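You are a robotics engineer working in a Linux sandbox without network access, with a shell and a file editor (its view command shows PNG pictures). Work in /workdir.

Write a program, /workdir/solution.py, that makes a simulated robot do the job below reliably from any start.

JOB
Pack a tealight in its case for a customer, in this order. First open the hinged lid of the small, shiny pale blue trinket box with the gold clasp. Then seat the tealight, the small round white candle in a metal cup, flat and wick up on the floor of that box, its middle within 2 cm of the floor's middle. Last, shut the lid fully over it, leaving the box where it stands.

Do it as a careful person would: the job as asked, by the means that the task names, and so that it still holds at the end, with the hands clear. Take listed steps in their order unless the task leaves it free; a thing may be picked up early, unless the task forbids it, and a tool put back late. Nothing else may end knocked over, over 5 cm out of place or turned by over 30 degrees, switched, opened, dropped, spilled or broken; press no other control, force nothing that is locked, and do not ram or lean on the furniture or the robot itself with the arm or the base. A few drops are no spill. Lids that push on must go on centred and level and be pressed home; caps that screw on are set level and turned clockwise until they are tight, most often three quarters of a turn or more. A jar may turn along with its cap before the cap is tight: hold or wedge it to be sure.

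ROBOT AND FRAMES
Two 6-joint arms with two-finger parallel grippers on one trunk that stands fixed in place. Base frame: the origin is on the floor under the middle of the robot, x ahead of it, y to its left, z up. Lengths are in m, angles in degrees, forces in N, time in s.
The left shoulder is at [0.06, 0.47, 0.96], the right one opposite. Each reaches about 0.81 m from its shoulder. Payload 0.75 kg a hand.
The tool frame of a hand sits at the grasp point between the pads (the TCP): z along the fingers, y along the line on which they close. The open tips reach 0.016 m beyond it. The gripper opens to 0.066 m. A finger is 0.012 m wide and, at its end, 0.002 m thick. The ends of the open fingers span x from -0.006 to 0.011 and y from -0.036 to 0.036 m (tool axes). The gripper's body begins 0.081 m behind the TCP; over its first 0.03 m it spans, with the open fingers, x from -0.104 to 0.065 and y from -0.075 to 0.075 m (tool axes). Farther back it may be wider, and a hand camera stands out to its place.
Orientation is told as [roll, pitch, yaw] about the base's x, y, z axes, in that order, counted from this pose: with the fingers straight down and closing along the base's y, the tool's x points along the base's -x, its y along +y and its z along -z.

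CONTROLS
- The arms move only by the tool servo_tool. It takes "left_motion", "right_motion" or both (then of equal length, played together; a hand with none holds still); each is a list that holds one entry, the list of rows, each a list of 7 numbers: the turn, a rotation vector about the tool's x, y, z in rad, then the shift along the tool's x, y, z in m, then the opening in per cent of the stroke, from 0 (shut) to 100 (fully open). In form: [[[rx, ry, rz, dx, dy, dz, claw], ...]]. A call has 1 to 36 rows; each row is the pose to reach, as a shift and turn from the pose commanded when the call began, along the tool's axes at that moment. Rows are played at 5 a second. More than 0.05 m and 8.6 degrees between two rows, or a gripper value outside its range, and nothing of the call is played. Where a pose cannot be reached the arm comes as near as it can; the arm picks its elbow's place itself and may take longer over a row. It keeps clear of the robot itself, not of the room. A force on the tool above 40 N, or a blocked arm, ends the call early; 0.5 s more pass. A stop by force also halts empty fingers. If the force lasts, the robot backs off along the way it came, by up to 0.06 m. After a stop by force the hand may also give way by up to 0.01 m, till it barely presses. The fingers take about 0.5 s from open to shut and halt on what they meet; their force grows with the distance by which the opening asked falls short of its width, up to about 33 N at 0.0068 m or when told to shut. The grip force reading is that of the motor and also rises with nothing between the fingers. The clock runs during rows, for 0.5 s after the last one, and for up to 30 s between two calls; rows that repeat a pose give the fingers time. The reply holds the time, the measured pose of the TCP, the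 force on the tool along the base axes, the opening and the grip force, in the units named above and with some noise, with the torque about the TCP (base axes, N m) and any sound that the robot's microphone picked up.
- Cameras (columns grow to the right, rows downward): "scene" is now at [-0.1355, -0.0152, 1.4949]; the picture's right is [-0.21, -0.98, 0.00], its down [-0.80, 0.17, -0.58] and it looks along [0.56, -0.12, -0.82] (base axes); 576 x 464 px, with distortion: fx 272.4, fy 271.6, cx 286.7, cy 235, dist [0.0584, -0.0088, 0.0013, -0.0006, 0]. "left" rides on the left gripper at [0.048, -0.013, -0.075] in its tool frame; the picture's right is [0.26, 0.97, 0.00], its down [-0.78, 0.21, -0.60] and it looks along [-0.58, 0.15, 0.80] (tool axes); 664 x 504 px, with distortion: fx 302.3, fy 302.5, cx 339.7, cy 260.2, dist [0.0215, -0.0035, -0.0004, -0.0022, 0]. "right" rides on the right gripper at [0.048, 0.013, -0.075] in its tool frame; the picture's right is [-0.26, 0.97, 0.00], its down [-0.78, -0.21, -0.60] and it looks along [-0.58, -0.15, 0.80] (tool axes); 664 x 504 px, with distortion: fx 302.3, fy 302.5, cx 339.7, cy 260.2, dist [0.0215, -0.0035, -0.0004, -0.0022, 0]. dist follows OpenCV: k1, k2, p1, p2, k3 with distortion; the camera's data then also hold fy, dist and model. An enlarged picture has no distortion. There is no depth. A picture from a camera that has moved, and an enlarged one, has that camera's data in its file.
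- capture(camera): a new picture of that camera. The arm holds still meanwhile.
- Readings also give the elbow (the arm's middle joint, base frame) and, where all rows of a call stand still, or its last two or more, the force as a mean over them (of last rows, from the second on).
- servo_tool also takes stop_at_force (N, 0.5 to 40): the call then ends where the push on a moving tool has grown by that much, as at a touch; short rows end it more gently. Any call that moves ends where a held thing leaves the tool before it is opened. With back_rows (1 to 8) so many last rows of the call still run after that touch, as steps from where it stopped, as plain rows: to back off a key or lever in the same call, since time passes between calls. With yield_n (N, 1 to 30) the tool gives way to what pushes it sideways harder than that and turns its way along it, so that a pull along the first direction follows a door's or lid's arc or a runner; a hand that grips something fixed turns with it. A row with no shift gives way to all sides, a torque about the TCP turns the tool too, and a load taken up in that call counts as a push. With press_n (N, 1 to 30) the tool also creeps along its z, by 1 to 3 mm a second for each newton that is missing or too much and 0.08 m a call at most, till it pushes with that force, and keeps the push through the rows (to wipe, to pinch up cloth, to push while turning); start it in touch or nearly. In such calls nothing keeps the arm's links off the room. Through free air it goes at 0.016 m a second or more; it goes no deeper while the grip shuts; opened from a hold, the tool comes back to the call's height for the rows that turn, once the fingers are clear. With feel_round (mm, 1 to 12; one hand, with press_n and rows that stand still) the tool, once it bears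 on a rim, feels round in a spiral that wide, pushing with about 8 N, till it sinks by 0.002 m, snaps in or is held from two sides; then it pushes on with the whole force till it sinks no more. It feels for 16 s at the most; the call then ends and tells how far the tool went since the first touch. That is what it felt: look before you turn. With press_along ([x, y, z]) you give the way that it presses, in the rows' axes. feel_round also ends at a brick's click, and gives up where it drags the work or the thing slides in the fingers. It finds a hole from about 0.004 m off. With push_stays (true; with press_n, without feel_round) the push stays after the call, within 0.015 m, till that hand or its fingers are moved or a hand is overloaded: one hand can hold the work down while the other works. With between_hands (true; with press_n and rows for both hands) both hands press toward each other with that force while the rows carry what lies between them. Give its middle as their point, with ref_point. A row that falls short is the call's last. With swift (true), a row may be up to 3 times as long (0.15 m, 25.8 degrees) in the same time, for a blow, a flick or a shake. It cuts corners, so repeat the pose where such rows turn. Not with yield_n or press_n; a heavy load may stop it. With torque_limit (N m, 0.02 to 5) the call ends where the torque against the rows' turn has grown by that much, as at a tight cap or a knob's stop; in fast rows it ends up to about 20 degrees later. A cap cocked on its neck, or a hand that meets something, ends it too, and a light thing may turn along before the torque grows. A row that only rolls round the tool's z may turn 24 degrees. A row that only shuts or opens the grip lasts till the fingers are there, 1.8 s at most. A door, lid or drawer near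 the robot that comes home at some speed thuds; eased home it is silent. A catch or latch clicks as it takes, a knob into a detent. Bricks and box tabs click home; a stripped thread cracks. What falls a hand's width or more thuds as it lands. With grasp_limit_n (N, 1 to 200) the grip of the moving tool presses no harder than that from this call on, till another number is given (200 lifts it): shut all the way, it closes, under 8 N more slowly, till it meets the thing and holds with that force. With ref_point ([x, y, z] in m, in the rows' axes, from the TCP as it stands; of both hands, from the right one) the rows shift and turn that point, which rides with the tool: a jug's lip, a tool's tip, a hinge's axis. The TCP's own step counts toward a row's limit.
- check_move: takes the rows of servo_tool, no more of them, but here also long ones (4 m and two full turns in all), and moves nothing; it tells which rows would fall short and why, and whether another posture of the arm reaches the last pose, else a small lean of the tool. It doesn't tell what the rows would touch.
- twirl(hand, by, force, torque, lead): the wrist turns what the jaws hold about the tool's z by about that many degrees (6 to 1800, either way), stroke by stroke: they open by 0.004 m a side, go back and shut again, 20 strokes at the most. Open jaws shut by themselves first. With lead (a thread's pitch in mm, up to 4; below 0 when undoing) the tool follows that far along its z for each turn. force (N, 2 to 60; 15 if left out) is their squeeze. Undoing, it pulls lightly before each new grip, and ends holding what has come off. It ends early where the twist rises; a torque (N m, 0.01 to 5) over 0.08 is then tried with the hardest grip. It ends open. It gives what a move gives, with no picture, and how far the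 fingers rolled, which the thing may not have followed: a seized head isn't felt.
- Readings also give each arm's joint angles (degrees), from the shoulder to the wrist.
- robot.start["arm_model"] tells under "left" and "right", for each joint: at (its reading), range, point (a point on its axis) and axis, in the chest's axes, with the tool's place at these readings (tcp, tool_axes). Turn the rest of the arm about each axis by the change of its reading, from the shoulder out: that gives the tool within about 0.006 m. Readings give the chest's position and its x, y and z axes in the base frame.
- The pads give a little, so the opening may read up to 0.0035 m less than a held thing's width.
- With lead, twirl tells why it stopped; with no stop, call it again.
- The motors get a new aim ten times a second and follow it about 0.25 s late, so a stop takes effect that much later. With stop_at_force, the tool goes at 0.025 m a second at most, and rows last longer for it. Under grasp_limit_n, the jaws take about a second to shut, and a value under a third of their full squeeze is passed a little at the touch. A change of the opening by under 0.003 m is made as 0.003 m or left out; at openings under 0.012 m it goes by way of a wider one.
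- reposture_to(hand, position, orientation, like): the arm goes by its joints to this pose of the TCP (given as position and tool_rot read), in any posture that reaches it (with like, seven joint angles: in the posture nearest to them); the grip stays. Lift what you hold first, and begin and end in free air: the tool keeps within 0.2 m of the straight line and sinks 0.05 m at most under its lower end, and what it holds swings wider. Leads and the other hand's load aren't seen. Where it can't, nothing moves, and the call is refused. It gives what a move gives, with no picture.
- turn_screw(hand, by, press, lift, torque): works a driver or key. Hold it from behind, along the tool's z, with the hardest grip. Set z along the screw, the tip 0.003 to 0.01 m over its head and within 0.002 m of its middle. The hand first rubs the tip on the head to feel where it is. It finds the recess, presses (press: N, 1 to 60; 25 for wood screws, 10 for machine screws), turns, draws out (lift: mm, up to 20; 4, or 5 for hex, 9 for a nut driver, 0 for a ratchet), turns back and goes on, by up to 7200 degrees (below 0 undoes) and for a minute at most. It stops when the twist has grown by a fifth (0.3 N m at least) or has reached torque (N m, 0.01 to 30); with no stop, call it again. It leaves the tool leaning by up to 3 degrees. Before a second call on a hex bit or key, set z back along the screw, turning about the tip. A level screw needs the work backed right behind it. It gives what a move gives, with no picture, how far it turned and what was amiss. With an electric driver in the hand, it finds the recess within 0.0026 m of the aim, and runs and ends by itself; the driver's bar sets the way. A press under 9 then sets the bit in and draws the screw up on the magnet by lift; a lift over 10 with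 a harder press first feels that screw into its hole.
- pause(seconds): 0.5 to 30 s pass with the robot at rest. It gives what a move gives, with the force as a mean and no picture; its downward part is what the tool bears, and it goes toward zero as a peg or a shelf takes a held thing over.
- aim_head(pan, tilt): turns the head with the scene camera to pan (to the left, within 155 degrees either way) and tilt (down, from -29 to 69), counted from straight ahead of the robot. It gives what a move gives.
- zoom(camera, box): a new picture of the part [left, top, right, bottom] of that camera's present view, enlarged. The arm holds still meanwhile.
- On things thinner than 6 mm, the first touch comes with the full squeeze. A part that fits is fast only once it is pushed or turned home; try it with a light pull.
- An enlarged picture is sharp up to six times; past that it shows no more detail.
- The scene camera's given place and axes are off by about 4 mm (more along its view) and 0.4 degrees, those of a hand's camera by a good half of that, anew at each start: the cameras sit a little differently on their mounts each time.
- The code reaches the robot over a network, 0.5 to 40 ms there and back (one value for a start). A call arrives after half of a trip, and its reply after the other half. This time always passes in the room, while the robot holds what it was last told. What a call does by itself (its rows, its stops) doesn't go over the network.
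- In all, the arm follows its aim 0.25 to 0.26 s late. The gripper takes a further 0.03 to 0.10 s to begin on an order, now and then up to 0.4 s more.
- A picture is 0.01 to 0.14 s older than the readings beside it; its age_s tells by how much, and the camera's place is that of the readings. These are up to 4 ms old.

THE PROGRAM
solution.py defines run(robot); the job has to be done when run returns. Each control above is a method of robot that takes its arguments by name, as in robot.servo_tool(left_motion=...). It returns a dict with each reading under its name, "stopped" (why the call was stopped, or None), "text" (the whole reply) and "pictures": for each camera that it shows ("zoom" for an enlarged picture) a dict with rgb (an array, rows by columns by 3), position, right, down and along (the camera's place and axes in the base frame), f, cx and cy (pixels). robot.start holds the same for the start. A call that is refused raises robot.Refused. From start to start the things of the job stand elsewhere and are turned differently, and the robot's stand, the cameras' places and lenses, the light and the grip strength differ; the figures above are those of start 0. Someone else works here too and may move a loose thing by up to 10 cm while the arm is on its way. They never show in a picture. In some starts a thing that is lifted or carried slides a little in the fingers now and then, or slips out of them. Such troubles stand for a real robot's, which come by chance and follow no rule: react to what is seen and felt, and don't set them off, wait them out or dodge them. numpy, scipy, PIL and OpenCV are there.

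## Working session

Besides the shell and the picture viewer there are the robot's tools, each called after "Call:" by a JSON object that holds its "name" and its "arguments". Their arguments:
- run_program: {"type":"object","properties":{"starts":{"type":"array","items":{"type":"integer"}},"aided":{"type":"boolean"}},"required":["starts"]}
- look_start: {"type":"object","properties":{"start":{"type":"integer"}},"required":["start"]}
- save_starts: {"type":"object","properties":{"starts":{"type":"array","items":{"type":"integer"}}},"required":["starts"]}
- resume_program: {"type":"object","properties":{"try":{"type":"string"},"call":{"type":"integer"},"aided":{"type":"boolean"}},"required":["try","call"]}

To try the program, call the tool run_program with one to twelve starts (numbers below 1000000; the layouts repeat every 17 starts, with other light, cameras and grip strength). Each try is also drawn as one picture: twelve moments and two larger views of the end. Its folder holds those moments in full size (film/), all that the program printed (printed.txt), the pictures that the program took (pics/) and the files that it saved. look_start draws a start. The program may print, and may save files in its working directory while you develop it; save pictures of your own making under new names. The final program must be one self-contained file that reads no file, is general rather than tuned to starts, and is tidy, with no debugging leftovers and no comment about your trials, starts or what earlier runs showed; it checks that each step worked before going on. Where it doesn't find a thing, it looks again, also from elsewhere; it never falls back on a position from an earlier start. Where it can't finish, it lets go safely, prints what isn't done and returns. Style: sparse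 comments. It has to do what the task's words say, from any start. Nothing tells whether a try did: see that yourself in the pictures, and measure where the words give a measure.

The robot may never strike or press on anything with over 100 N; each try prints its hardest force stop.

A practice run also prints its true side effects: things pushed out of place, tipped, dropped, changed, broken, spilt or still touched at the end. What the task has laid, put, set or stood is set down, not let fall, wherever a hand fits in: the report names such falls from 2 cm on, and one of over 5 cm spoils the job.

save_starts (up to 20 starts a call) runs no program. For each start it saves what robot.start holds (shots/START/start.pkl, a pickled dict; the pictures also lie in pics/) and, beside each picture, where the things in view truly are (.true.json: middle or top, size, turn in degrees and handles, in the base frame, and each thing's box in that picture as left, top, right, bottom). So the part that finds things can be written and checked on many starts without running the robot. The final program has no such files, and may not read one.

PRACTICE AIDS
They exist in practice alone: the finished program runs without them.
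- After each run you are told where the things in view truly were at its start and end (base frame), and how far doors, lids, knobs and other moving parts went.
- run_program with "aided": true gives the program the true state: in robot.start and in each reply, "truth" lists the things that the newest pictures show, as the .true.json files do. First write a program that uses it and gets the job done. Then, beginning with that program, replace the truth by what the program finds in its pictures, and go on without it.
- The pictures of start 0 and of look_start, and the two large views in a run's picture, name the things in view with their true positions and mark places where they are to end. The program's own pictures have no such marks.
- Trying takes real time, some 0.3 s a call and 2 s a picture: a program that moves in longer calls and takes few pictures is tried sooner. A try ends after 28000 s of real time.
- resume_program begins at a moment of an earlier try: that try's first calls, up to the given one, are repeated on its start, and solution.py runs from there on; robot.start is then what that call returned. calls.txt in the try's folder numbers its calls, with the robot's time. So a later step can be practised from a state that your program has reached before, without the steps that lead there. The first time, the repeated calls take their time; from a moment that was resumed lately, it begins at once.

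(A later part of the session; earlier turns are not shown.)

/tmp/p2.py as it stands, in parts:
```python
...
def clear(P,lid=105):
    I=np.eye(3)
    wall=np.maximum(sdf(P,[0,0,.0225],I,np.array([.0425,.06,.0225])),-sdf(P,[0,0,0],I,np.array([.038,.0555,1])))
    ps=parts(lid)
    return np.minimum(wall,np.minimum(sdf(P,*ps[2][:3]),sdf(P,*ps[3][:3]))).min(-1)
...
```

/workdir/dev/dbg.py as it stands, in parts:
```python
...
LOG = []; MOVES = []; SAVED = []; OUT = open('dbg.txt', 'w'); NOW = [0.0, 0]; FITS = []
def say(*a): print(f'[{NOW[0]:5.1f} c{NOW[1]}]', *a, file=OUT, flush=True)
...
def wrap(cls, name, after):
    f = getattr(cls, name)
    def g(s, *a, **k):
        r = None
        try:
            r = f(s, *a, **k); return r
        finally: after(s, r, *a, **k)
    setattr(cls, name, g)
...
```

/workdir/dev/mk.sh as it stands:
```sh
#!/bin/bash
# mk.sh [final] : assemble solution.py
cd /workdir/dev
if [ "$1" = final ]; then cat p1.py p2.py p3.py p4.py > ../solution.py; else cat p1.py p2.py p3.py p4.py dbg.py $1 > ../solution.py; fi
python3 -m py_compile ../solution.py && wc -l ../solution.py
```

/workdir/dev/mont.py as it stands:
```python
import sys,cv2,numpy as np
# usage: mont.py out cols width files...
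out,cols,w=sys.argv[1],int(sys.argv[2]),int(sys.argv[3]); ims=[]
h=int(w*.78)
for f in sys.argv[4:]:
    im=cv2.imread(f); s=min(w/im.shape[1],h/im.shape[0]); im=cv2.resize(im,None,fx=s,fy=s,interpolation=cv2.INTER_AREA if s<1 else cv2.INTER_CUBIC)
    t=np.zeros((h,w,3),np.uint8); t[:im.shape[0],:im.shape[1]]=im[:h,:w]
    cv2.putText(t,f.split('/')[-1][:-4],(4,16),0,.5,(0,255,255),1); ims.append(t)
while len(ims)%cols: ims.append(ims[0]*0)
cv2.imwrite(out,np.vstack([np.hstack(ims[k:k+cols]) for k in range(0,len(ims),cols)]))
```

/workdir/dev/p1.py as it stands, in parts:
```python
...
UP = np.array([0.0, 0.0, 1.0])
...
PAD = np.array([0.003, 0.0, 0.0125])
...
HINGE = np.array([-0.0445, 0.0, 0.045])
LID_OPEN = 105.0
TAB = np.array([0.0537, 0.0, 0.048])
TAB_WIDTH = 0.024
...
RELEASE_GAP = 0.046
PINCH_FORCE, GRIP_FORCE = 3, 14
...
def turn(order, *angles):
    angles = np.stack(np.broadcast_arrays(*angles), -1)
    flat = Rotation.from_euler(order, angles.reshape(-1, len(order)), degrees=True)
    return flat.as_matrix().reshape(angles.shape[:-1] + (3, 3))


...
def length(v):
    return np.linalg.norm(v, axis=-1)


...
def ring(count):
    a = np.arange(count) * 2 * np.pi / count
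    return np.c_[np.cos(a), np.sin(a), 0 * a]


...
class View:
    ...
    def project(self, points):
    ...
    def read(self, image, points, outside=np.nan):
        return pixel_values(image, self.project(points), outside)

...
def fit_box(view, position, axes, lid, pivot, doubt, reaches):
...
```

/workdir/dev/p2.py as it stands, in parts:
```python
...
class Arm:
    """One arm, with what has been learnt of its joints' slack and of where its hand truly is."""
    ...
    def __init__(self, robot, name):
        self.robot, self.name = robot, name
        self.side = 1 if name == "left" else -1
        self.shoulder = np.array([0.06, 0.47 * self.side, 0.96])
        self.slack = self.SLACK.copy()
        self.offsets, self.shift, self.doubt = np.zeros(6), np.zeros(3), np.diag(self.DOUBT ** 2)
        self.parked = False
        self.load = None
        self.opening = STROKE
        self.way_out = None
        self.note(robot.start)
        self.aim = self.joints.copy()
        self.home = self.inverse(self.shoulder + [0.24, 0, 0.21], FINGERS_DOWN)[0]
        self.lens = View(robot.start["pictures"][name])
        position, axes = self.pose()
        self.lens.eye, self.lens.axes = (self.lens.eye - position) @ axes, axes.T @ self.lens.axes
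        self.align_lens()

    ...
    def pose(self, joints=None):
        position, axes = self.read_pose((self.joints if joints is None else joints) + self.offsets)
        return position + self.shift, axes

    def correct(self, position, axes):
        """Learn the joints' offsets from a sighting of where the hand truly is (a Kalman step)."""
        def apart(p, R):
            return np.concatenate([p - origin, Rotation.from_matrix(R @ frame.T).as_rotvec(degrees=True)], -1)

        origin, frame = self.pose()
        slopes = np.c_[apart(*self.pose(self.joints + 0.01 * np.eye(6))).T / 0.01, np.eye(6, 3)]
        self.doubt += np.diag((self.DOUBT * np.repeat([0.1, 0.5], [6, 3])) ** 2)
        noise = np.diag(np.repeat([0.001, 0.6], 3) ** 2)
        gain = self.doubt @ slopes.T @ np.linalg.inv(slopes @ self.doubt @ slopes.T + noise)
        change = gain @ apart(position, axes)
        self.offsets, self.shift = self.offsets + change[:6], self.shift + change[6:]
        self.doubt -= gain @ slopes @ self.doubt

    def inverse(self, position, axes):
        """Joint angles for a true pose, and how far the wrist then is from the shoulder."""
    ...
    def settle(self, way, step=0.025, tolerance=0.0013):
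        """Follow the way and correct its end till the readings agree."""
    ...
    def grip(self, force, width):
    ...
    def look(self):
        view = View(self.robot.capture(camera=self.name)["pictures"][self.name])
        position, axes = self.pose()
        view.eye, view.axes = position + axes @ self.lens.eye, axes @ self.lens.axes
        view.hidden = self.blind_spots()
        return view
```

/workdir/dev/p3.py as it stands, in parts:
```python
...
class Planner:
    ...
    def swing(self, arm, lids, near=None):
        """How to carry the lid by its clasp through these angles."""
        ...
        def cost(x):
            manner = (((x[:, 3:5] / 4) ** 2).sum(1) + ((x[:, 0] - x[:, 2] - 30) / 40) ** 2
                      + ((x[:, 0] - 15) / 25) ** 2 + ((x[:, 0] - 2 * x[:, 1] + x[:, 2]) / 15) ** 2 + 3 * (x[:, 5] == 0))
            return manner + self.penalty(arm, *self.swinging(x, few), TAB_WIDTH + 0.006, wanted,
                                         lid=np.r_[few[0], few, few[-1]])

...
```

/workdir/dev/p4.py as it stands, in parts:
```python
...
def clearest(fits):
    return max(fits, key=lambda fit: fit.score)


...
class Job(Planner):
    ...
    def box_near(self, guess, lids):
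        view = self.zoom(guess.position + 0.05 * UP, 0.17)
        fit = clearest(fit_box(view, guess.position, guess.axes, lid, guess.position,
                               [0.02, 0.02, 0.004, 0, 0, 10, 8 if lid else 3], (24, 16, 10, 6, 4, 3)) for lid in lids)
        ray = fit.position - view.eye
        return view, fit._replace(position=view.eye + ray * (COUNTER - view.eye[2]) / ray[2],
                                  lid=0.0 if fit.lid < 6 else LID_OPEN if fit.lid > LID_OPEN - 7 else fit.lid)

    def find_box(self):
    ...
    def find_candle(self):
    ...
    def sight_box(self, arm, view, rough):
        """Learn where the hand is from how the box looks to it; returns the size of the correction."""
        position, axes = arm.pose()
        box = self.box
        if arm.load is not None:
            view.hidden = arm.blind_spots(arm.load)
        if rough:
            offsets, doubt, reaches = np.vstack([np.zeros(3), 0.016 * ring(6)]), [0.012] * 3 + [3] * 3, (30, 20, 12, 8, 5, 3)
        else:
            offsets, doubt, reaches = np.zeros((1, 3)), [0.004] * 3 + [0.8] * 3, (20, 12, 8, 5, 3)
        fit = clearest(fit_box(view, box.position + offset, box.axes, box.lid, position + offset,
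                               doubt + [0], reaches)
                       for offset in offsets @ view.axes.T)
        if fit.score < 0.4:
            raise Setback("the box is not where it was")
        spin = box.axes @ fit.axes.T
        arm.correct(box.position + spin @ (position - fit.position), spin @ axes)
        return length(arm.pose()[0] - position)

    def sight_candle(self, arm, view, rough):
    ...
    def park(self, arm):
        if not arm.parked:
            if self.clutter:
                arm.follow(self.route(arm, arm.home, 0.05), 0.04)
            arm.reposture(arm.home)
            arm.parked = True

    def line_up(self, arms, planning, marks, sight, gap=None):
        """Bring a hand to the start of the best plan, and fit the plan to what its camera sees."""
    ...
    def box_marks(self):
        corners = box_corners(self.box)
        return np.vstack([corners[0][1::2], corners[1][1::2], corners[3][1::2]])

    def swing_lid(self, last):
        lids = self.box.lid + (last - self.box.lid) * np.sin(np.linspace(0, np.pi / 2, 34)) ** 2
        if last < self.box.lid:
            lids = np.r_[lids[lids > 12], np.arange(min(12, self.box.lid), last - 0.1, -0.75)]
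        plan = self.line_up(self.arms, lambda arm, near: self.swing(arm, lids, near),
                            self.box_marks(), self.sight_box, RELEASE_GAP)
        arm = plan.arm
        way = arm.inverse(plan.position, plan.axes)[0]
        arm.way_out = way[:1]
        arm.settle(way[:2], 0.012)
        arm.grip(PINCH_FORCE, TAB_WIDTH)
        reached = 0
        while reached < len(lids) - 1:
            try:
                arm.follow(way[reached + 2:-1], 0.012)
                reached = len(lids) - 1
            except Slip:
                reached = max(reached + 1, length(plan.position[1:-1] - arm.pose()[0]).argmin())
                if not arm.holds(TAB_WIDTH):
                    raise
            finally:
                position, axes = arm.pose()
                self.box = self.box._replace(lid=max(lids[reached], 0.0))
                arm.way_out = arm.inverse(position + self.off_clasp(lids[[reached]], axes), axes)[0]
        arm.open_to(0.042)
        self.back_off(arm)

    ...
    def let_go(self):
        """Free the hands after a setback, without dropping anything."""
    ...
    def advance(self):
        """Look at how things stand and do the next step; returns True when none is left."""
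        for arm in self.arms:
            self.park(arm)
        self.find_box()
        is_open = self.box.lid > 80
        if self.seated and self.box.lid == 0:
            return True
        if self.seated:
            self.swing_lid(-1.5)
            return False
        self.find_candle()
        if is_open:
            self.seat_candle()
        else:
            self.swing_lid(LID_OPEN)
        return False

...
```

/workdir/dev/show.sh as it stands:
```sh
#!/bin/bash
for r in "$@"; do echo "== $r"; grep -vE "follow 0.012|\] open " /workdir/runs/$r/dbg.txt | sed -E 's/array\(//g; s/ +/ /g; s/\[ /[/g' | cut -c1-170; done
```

```bash
cd /workdir/dev; cat > /tmp/sub.py <<'E'
def sub(path, old, new):
    s=open('/workdir/dev/'+path).read(); assert s.count(old)==1,(path,old,s.count(old)); open('/workdir/dev/'+path,'w').write(s.replace(old,new))
def between(path, a, b, new):
    s=open('/workdir/dev/'+path).read(); i=s.index(a); j=s.index(b,i) if b else len(s); open('/workdir/dev/'+path,'w').write(s[:i]+new+s[j:])
E
python3 - <<'E'
exec(open('/tmp/sub.py').read())
sub('p4.py',"lid=0.0 if fit.lid < 6 else LID_OPEN if fit.lid > LID_OPEN - 7 else fit.lid)","lid=min(fit.lid, LID_OPEN) if fit.lid > 6 else 0.0)")
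between('p4.py',"        if rough:\n            offsets","        if fit.score < 0.4:",'''        if rough:
            offsets, shift, reaches = np.vstack([np.zeros(3), 0.016 * ring(6)]), 0.012, (30, 20, 12, 8, 5, 3)
        else:
            offsets, shift, reaches = np.zeros((1, 3)), 0.004, (20, 12, 8, 5, 3)
        doubt = [shift] * 3 + [0.7 if arm.sighted else 3] * 3 + [0 if box.lid == 0 else 4 if rough else 1.5]
        fit = clearest(fit_box(view, box.position + offset, box.axes, box.lid, position + offset, doubt, reaches)
                       for offset in offsets @ view.axes.T)
''')
sub('p4.py',"        return length(arm.pose()[0] - position)\n","        self.box = box._replace(lid=fit.lid)\n        return length(arm.pose()[0] - position)\n")
sub('p2.py',"        self.parked = False\n","        self.parked = self.sighted = False\n")
sub('p2.py',"        self.doubt -= gain @ slopes @ self.doubt\n","        self.doubt -= gain @ slopes @ self.doubt\n        self.sighted = True\n")
sub('p3.py',"+ 3 * (x[:, 5] == 0))","\n                      + 3 * (x[:, 5] == 0) - 2 * arm.sighted)")
sub('p3.py',"/ 15) ** 2 \n","/ 15) ** 2\n")
between('p4.py',"    def swing_lid(self, last):","        reached = 0",'''    def swing_lid(self, last):
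        def angles():
            lids = self.box.lid + (last - self.box.lid) * np.sin(np.linspace(0, np.pi / 2, 34)) ** 2
            return lids if last > 0 else np.r_[lids[lids > 12], np.arange(min(12, lids[0]), last - 0.1, -0.75)]

        plan = self.line_up(self.arms, lambda arm, near: self.swing(arm, angles(), near),
                            self.box_marks(), self.sight_box, RELEASE_GAP)
        arm, lids = plan.arm, angles()
        way = arm.inverse(plan.position, plan.axes)[0]
        arm.way_out = way[:1]
        arm.settle(way[:2], 0.012)
        arm.grip(PINCH_FORCE, TAB_WIDTH)
''')
sub('p4.py',"self.swing_lid(LID_OPEN)","self.swing_lid(LID_OPEN - 1)")
E
cat > cyc.py <<'E'
SETS = [(0.0537, 0.0125, 3), (0.052, 0.0142, 3), (0.0537, 0.0142, 3), (0.0537, 0.0125, 7)]
RES = []
def truth_lid():
    for n, k, o in LOG[::-1]:
        for t in o.get('truth', []):
            if t['name'] == 'blue trinket box lid':
                return t['now'], np.array(t['pivot']), np.cross(UP, np.array(t['axis']))
def tab_look(job, arm, tag):
    v = arm.look(); p, R = arm.pose(); box = job.box; now, piv, x = truth_lid()
    f = fit_box(v, box.position, box.axes, now, p, [.006] * 3 + [1] * 3 + [1], (24, 16, 10, 6, 4, 3)); FITS.clear()
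    c = (f.position + f.axes @ (HINGE + turn('Y', -f.lid) @ (np.array([.052, 0, .048]) - HINGE)) - p) @ R
    RES[-1][tag] = (round(now), round(c[0] * 1e3), round(c[2] * 1e3), round(arm.gap * 1e3, 1))
    c = np.round(v.project(p + R @ np.array([.003, 0, .012]))).astype(int)
    cv2.imwrite(f'a{NOW[1]:03d}_{tag}.jpg', cv2.resize((255*(v.rgb[c[1]-60:c[1]+60, c[0]-80:c[0]+80, ::-1]/255.)**.6).astype('u1'), None, fx=2, fy=2, interpolation=cv2.INTER_CUBIC))
JOB = []
def after_grip(s, r, *a):
    RES[-1]['arm'] = s.name[0]; RES[-1]['lid'] = round(JOB[0].box.lid); tab_look(JOB[0], s, 'grip')
wrap(Arm, 'grip', after_grip)
_open = Arm.open_to
def open_to(s, gap):
    if s.opening == 0: tab_look(JOB[0], s, 'end')
    _open(s, gap)
Arm.open_to = open_to
def _run(robot):
    global PINCH_FORCE
    job = Job(robot); JOB.append(job)
    for arm in job.arms: job.park(arm)
    job.find_box(); job.find_candle()
    k = int(abs(job.box.position[0]) * 1e4) % len(SETS)
    for T, Z, F in SETS[k:] + SETS[:k]:
        TAB[0], PAD[2], PINCH_FORCE = T, Z, F
        for _ in range(2):
            ref = truth_lid(); n = len(LOG); RES.append(dict(set=(T, Z, F), c=NOW[1]))
            try: job.swing_lid(LID_OPEN - 1 if job.box.lid < 20 else -1.5)
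            except Setback: job.let_go()
            for arm in job.arms: job.park(arm)
            job.find_box(); now = truth_lid()
            RES[-1].update(slips=sum(bool(o['stopped']) for _, _, o in LOG[n:]), thud=sum('thud' in o['text'] for _, _, o in LOG[n:]), moved=round(length(now[1] - ref[1]) * 1e3), yaw=round(np.degrees(np.cross(ref[2], now[2])[2])))
            say('RES', RES[-1])
    pickle.dump(RES, open('res.pkl', 'wb'))
E
cat > res.py <<'E'
import pickle,sys,glob,collections
R=collections.defaultdict(list)
for pat in sys.argv[1:]:
  for f in sorted(glob.glob(f'/workdir/runs/{pat}*/res.pkl')):
    for r in pickle.load(open(f,'rb')): R[r['set']].append((f.split('/')[-2][9:],r))
for k,v in R.items():
    print(k,'n',len(v),'slips',sum(r['slips']>0 for _,r in v),'thuds',sum(r['thud']>0 for _,r in v),'moved',round(sum(r['moved'] for _,r in v)/len(v),1))
    for s,r in v: print('  ',s,r['c'],r.get('arm'),r.get('lid'),*r.get('grip',())[:3],'>',*r.get('end',()),'S'*r['slips']+'T'*r['thud'],'m',r['moved'],r['yaw'])
E
bash mk.sh cyc.py
```

```text
1248 ../solution.py
```

Call:
{"name": "run_program", "arguments": {"starts": [14,4,1,7,3,2], "aided": true}}

```text
start 14: the program ran to its end; ended at 350 s after 152 calls; force stops 0; side effects: none; picture: runs/017_start14/film.png
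truly, at the start (base frame, m): blue trinket box lid middle [0.428, -0.012, 0.971], turned to -0.0 degrees (shut 0.0, open 105.0); tealight middle [0.471, 0.17, 0.928], turned 116.0 degrees; blue trinket box middle [0.428, -0.012, 0.942], turned -101.0 degrees; purple gift box lid middle [0.639, 0.12, 1.036], turned to 0.1 degrees (shut 0.0, open 115.0); gift box middle [0.645, 0.12, 0.977], turned -90.0 degrees
truly, at the end (base frame, m): blue trinket box lid middle [0.429, -0.016, 0.971], turned to -0.0 degrees (shut 0.0, open 105.0); tealight middle [0.471, 0.17, 0.928], turned 116.0 degrees; trinket blue top [0.43, -0.016, 0.925], turned -98.0 degrees
truly, parts that move: blue trinket box lid turns from 0 (shut) to 105 (open) degrees: -0 at the start, -0 to 105 on the way, -0 at the end; purple gift box lid turns from 0 (shut) to 115 (open) degrees: 0.1 at the start, 0.1 to 0.1 on the way, 0.1 at the end

start 4: the program ran to its end; ended at 323 s after 155 calls; force stops 0; side effects: none; picture: runs/017_start4/film.png
truly, at the start (base frame, m): blue trinket box lid middle [0.429, 0.05, 0.971], turned to -0.0 degrees (shut 0.0, open 105.0); tealight middle [0.347, 0.192, 0.928], turned -44.0 degrees; purple gift box lid middle [0.561, 0.17, 1.036], turned to 0.1 degrees (shut 0.0, open 115.0); blue trinket box middle [0.429, 0.05, 0.942], turned 172.0 degrees; gift box middle [0.567, 0.17, 0.977], turned -90.0 degrees; sponge middle [0.57, -0.3, 0.936]; orange-handled panda mug middle [0.579, 0.345, 0.96], turned -90.0 degrees; water jug middle [0.65, -0.56, 1.005], turned 110.0 degrees; spray bottle trigger middle [0.693, -0.33, 1.145], turned to -0.0 degrees (shut 0.0, open 20.0)
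truly, at the end (base frame, m): blue trinket box lid middle [0.431, 0.051, 0.971], turned to -0.0 degrees (shut 0.0, open 105.0); tealight middle [0.347, 0.192, 0.928], turned -44.0 degrees; orange-handled panda mug middle [0.579, 0.345, 0.96], turned -90.0 degrees; sponge middle [0.57, -0.3, 0.936]; water jug middle [0.65, -0.56, 1.005], turned 110.0 degrees; artificial tulip middle [0.586, 0.766, 0.935], turned -90.0 degrees; purple gift box lid middle [0.561, 0.17, 1.036], turned to 0.1 degrees (shut 0.0, open 115.0); spray bottle trigger middle [0.693, -0.33, 1.145], turned to -0.0 degrees (shut 0.0, open 20.0); gift box middle [0.567, 0.17, 0.977], turned -90.0 degrees
truly, parts that move: blue trinket box lid turns from 0 (shut) to 105 (open) degrees: -0 at the start, -0 to 105 on the way, -0 at the end; purple gift box lid turns from 0 (shut) to 115 (open) degrees: 0.1 at the start, 0.1 to 0.1 on the way, 0.1 at the end; spray bottle trigger turns from 0 (shut) to 20 (open) degrees: -0 at the start, -0 to -0 on the way, -0 at the end

start 1: the program ran to its end; ended at 341 s after 156 calls; force stops 0; side effects: none; picture: runs/017_start1/film.png
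truly, at the start (base frame, m): blue trinket box lid middle [0.457, -0.035, 0.971], turned to -0.0 degrees (shut 0.0, open 105.0); tealight middle [0.584, 0.269, 0.928], turned -102.0 degrees; blue trinket box middle [0.457, -0.035, 0.942], turned -107.0 degrees
truly, at the end (base frame, m): blue trinket box lid middle [0.459, -0.035, 0.971], turned to -0.0 degrees (shut 0.0, open 105.0); tealight middle [0.584, 0.269, 0.928], turned -102.0 degrees
truly, parts that move: blue trinket box lid turns from 0 (shut) to 105 (open) degrees: -0 at the start, -0 to 105 on the way, -0 at the end; purple gift box lid turns from 0 (shut) to 115 (open) degrees: 0.1 at the start, 0.1 to 0.1 on the way, 0.1 at the end; spray bottle trigger turns from 0 (shut) to 20 (open) degrees: -0 at the start, -0 to -0 on the way, -0 at the end

start 7: the program ran to its end; ended at 317 s after 150 calls; force stops 0; side effects: none; picture: runs/017_start7/film.png
truly, at the start (base frame, m): blue trinket box lid middle [0.454, -0.083, 0.971], turned to -0.0 degrees (shut 0.0, open 105.0); tealight middle [0.365, 0.212, 0.928], turned -147.0 degrees; blue trinket box middle [0.454, -0.083, 0.942], turned 176.0 degrees; purple gift box lid middle [0.605, 0.17, 1.036], turned to 0.1 degrees (shut 0.0, open 115.0); gift box middle [0.611, 0.17, 0.977], turned -90.0 degrees
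truly, at the end (base frame, m): blue trinket box lid middle [0.459, -0.102, 0.971], turned to -0.0 degrees (shut 0.0, open 105.0); tealight middle [0.365, 0.212, 0.928], turned -147.0 degrees; trinket blue top [0.459, -0.102, 0.925], turned 178.0 degrees; orange-handled panda mug middle [0.623, 0.345, 0.96], turned -90.0 degrees; sponge middle [0.62, -0.3, 0.936]; artificial tulip middle [0.636, 0.766, 0.935], turned -90.0 degrees; purple gift box lid middle [0.605, 0.17, 1.036], turned to 0.1 degrees (shut 0.0, open 115.0)
truly, parts that move: blue trinket box lid turns from 0 (shut) to 105 (open) degrees: -0 at the start, -0 to 105 on the way, -0 at the end; purple gift box lid turns from 0 (shut) to 115 (open) degrees: 0.1 at the start, 0.1 to 0.1 on the way, 0.1 at the end; spray bottle trigger turns from 0 (shut) to 20 (open) degrees: -0 at the start, -0 to -0 on the way, -0 at the end

start 3: the program ran to its end; ended at 341 s after 148 calls; force stops 0; side effects: none; picture: runs/017_start3/film.png
truly, at the start (base frame, m): blue trinket box lid middle [0.448, -0.008, 0.971], turned to -0.0 degrees (shut 0.0, open 105.0); tealight middle [0.295, 0.07, 0.928], turned -174.0 degrees; blue trinket box middle [0.448, -0.008, 0.942], turned -143.0 degrees; purple gift box lid middle [0.597, 0.17, 1.036], turned to 0.1 degrees (shut 0.0, open 115.0); gift box middle [0.603, 0.17, 0.977], turned -90.0 degrees
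truly, at the end (base frame, m): blue trinket box lid middle [0.445, -0.002, 0.971], turned to -0.0 degrees (shut 0.0, open 105.0); tealight middle [0.295, 0.07, 0.928], turned -174.0 degrees; orange-handled panda mug middle [0.615, 0.345, 0.96], turned -90.0 degrees; sponge middle [0.62, -0.3, 0.936]; purple gift box lid middle [0.597, 0.17, 1.036], turned to 0.1 degrees (shut 0.0, open 115.0); artificial tulip middle [0.636, 0.766, 0.935], turned -90.0 degrees
truly, parts that move: blue trinket box lid turns from 0 (shut) to 105 (open) degrees: -0 at the start, -0 to 105 on the way, -0 at the end; purple gift box lid turns from 0 (shut) to 115 (open) degrees: 0.1 at the start, 0.1 to 0.1 on the way, 0.1 at the end; spray bottle trigger turns from 0 (shut) to 20 (open) degrees: -0 at the start, -0 to -0 on the way, -0 at the end

start 2: the program ran to its end; ended at 327 s after 150 calls; force stops 0; side effects: none; picture: runs/017_start2/film.png
truly, at the start (base frame, m): blue trinket box lid middle [0.409, -0.07, 0.971], turned to -0.0 degrees (shut 0.0, open 105.0); tealight middle [0.408, 0.28, 0.928], turned -149.0 degrees; blue trinket box middle [0.409, -0.07, 0.942], turned 144.0 degrees; purple gift box lid middle [0.658, 0.17, 1.036], turned to 0.1 degrees (shut 0.0, open 115.0); gift box middle [0.664, 0.17, 0.977], turned -90.0 degrees
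truly, at the end (base frame, m): blue trinket box lid middle [0.4, -0.078, 0.971], turned to -0.0 degrees (shut 0.0, open 105.0); tealight middle [0.408, 0.28, 0.928], turned -149.0 degrees; orange-handled panda mug middle [0.676, 0.345, 0.96], turned -90.0 degrees
truly, parts that move: blue trinket box lid turns from 0 (shut) to 105 (open) degrees: -0 at the start, -0 to 105 on the way, -0 at the end; purple gift box lid turns from 0 (shut) to 115 (open) degrees: 0.1 at the start, 0.1 to 0.1 on the way, 0.1 at the end
```

```bash
cd /workdir/dev; python3 res.py 017
```

```text
(0.0537, 0.0125, 3) n 12 slips 0 thuds 3 moved 3.0
   1 9 r 0 0 3 16 > 97 8 6 23.7  m 10 -1
   1 27 r 97 97 3 11 > 0 3 12 24.1  m 4 0
   14 82 l 0 0 4 14 > 103 8 15 23.8  m 2 0
   14 99 l 104 105 2 10 > 0 5 13 24.0 T m 3 1
   2 82 r 0 0 4 10 > 105 6 16 23.9  m 3 0
   2 100 r 105 105 3 12 > 0 7 11 24.0  m 2 0
   3 9 l 0 0 5 14 > 103 7 15 23.9  m 3 0
   3 26 l 102 105 3 17 > 0 -3 13 23.9 T m 1 -1
   4 46 l 0 0 1 14 > 103 5 13 24.0  m 1 0
   4 64 l 105 105 4 12 > 0 1 12 24.0 T m 3 0
   7 82 r 0 0 5 12 > 103 5 13 23.8  m 4 1
   7 99 None None >  m 0 0
(0.052, 0.0142, 3) n 12 slips 1 thuds 5 moved 2.2
   1 48 r 0 0 5 14 > 102 4 11 24.1  m 1 -1
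   1 67 r 102 102 2 14 > 3 -1 13 24.1 T m 1 0
   14 116 l 0 0 5 13 > 101 7 12 23.8  m 3 0
   14 133 l 100 101 1 13 > 0 4 12 24.0  m 1 1
   2 117 r 0 0 5 15 > 103 5 18 23.9  m 5 0
   2 134 r 103 102 2 12 > 0 3 13 23.9 T m 3 -1
   3 45 l 0 0 1 12 > 103 2 13 23.9  m 2 1
   3 62 l 104 105 0 12 > 0 6 12 23.9 T m 1 -1
   4 82 l 0 0 3 13 > 102 3 11 24.0  m 1 1
   4 100 l 102 102 1 13 > 0 6 16 24.0 T m 3 1
   7 114 l 105 105 3 14 > 0 8 15 23.8  m 4 -1
   7 132 l 0 0 4 12 > 0 80 17 0.0 ST m 1 0
(0.0537, 0.0142, 3) n 12 slips 0 thuds 4 moved 2.3
   1 86 r 0 0 0 11 > 105 5 14 24.1  m 3 1
   1 105 r 104 105 4 13 > 0 -1 11 24.1 T m 1 -1
   14 9 l 0 0 3 13 > 103 6 16 23.8  m 3 0
   14 25 l 104 105 7 15 > 0 0 12 24.0  m 1 1
   2 9 r 0 0 4 10 > 104 3 14 23.9  m 4 0
   2 27 r 105 105 3 14 > 0 5 8 24.0  m 1 0
   3 82 l 0 0 4 13 > 103 6 14 23.9  m 1 1
   3 99 l 104 104 4 14 > 0 2 13 23.9 T m 1 -1
   4 119 l 0 0 1 15 > 101 2 11 24.0  m 2 0
   4 137 l 102 102 3 13 > 0 3 13 24.0 T m 1 0
   7 9 r 0 0 6 11 > 104 7 14 23.8  m 9 0
   7 27 r 104 105 3 15 > 0 5 13 23.8 T m 1 1
(0.0537, 0.0125, 7) n 12 slips 1 thuds 4 moved 3.4
   1 124 r 0 0 1 11 > 105 3 16 24.1  m 2 1
   1 139 r 105 105 5 12 > 0 5 12 24.1 T m 4 0
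   14 45 l 0 0 1 11 > 104 4 13 23.8  m 2 0
   14 63 l 104 105 8 13 > 0 6 14 23.8 T m 4 1
   2 46 r 0 0 4 10 > 103 5 11 23.9  m 6 0
   2 64 r 105 105 2 13 > 0 4 12 23.9  m 1 -1
   3 116 l 0 0 3 12 > 104 4 14 23.9  m 1 1
   3 131 l 104 105 1 12 > 0 29 21 10.1 ST m 11 0
   4 9 l 0 0 3 13 > 103 6 12 24.0  m 1 0
   4 27 l 105 105 2 14 > 0 -1 11 23.8 T m 1 0
   7 47 r 0 0 5 12 > 101 6 13 23.8  m 7 1
   7 64 r 101 101 4 12 > 0 5 10 23.8  m 1 0
```

```bash
cd /workdir/dev; bash show.sh 017_start7 | sed -n '/ c9[5-9]\]/,/ c12[2-9]\]/p' | cut -c1-150; bash show.sh 017_start7 | sed -n '/ c13[2-9]\]/,$p' | cut -c1-150 | grep -v RES
```

```text
[203.9 c99] box_near 0.73/206 lid 104.4 ([460.2, -106.2, 920. ]), 88.0)
[203.9 c99] RES {'set': (0.0537, 0.0125, 3), 'c': 82, 'arm': 'r', 'lid': 0, 'grip': (0, 5, 12, 23.8), 'end': (103, 5, 13, 23.8), 'slips': 0, 'thud': 0
[213.8 c103] sight_box 1 0.72/211 lid 110.0 23.4 r shift [-0.2 -28.5 13.6] dq [-1.3 1.2 -2.5 5.1 -0.3 -1.2]
[219.5 c105] sight_box 0 0.73/131 lid 110.1 4.8 r shift [-0.7 -25.2 12.4] dq [-1.2 1.2 -2.4 5. -0.3 -1.2]
[219.5 c105] PLAN right 8 [-16.6 -27.1 -42.1 -0.8 -0.3 180. ] stretch 0.592
[224.6 c109] SETBACK the right hand did not get where it was sent
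[232.8 c114] box_near 0.72/206 lid 104.4 ([460.4, -105.9, 920. ]), 88.0)
[232.8 c114] RES {'set': (0.0537, 0.0125, 3), 'c': 99, 'slips': 0, 'thud': 0, 'moved': 0, 'yaw': 0}
[246.2 c118] sight_box 1 0.84/44 lid 105.2 5.8 l shift [0.3 -0. 0.1] dq [0.3 -0.1 -0.1 -0.1 -0.5 -0.3]
[252.0 c120] sight_box 0 0.76/34 lid 105.4 1.3 l shift [0. -0.4 -0.2] dq [0.3 -0. -0.1 -0.2 -0.4 -0.1]
[252.0 c120] PLAN left 12 [44.6 65.3 86.4 0.2 6.9 180. ] stretch 0.595
[258.3 c123] grip left 0.0238 5.4
[277.4 c132] box_near 0.74/199 lid 1.4 ([460.2, -101.3, 920. ]), 88.5)
[293.1 c138] sight_box 1 0.87/102 lid 0.0 3.8 l shift [-1.8 1.5 1.2] dq [0.3 -0.2 0.2 -0.5 -0.6 0.2]
[298.7 c140] sight_box 0 0.78/70 lid 0.0 1.0 l shift [-2.6 1.6 0.9] dq [0.3 -0.2 0.2 -0.5 -0.6 0.2]
[298.7 c140] PLAN left 11 [41.9 64.4 86.3 0.1 6.9 180. ] stretch 0.592
[303.4 c142] grip left 0.0242 3.8
[308.0 c144] !! servo_tool stopped in row 16 (left hand): the held thing left the tool; the commanded pose is now the measured one ['heard: thud']
[308.0 c144] SETBACK stopped in row 16 (left hand): the held thing left the tool; the commanded pose is now the measured one
[317.3 c150] box_near 0.72/199 lid 1.2 ([461.4, -102.2, 920. ]), 88.5)
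[317.3 c150] end
```

```bash
cd /workdir/runs/017_start7; python3 ../../dev/mont.py /tmp/m.jpg 3 520 o103_box.jpg o105_box.jpg $(ls o0[23]*_box.jpg | head -1); grep -E "c10[3-9]\]" dbg.txt | grep follow | sed -E 's/ +/ /g' | cut -c1-160; grep -E "sight_box" dbg.txt | sed -E 's/ +/ /g' | cut -c1-130 | head -10
```

```text
[221.5 c106] follow 0.012 miss [ 0.4 1.7 12.5] z 1075.6 dq [-0.2 -0.7 -0.7 1.1 0.2 0. ] gap 0.0452 F [2.7, -1.5, 15.8]
[222.6 c107] follow 0.012 miss [ 0.4 1.5 12.4] z 1075.6 dq [-0.3 -0.8 -0.4 1.5 -0. -0.5] gap 0.0452 F [4.9, -3.0, 18.7]
[223.7 c108] follow 0.012 miss [ 0.8 -1. 11.8] z 1075.0 dq [-0.4 -1.2 0.1 1. -0.5 0. ] gap 0.0456 F [7.6, -4.5, 25.2]
[224.6 c109] follow 0.012 miss [ 0.7 1.3 12. ] z 1075.1 dq [ 0.1 -0.8 -0.9 -0.1 -0. 1. ] gap 0.046 F [-7.0, -9.1, 17.0]
[ 16.6 c12] sight_box 1 0.81/93 lid 0.0 10.6 r shift [ 1.2 -2.8 0.3] dq [-1.3 -0.4 -0.4 3.9 0.4 -1.4]
[ 22.3 c14] sight_box 0 0.88/65 lid 0.0 1.3 r shift [ 1. -3.2 -0.1] dq [-1.3 -0.3 -0.4 4. 0.3 -1.5]
[ 54.5 c30] sight_box 1 0.76/103 lid 104.1 5.8 r shift [ 3. -8.6 1.5] dq [-1.2 0.1 -1. 4.1 0.2 -1.1]
[ 61.1 c33] sight_box 0 0.86/92 lid 104.2 1.1 r shift [ 3.7 -9.2 1.6] dq [-1.2 0.1 -0.9 4.1 0.1 -1. ]
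[ 97.5 c50] sight_box 1 0.79/95 lid 0.0 4.4 r shift [ 1.7 -9.1 2. ] dq [-0.9 0.2 -0.9 4.3 -0. -1.1]
[103.2 c52] sight_box 0 0.88/63 lid 0.0 0.7 r shift [ 2.1 -8.7 1.9] dq [-0.9 0.2 -0.9 4.3 -0.1 -1.2]
[135.2 c67] sight_box 1 0.69/134 lid 100.5 2.2 r shift [ 2.1 -10.8 2.7] dq [-0.9 0.3 -0.9 4.3 -0.1 -1.1]
[140.8 c69] sight_box 0 0.80/88 lid 100.6 1.0 r shift [ 2.9 -11.1 2.7] dq [-1. 0.3 -0.9 4.3 -0.1 -1. ]
[176.8 c86] sight_box 1 0.88/95 lid 0.0 2.2 r shift [ 2.1 -11.3 2.9] dq [-0.8 0.3 -0.9 4.4 -0.2 -1.1]
[183.5 c89] sight_box 0 0.88/64 lid 0.0 1.5 r shift [ 3.2 -10.5 3.1] dq [-0.9 0.3 -0.8 4.4 -0.2 -1.2]
```

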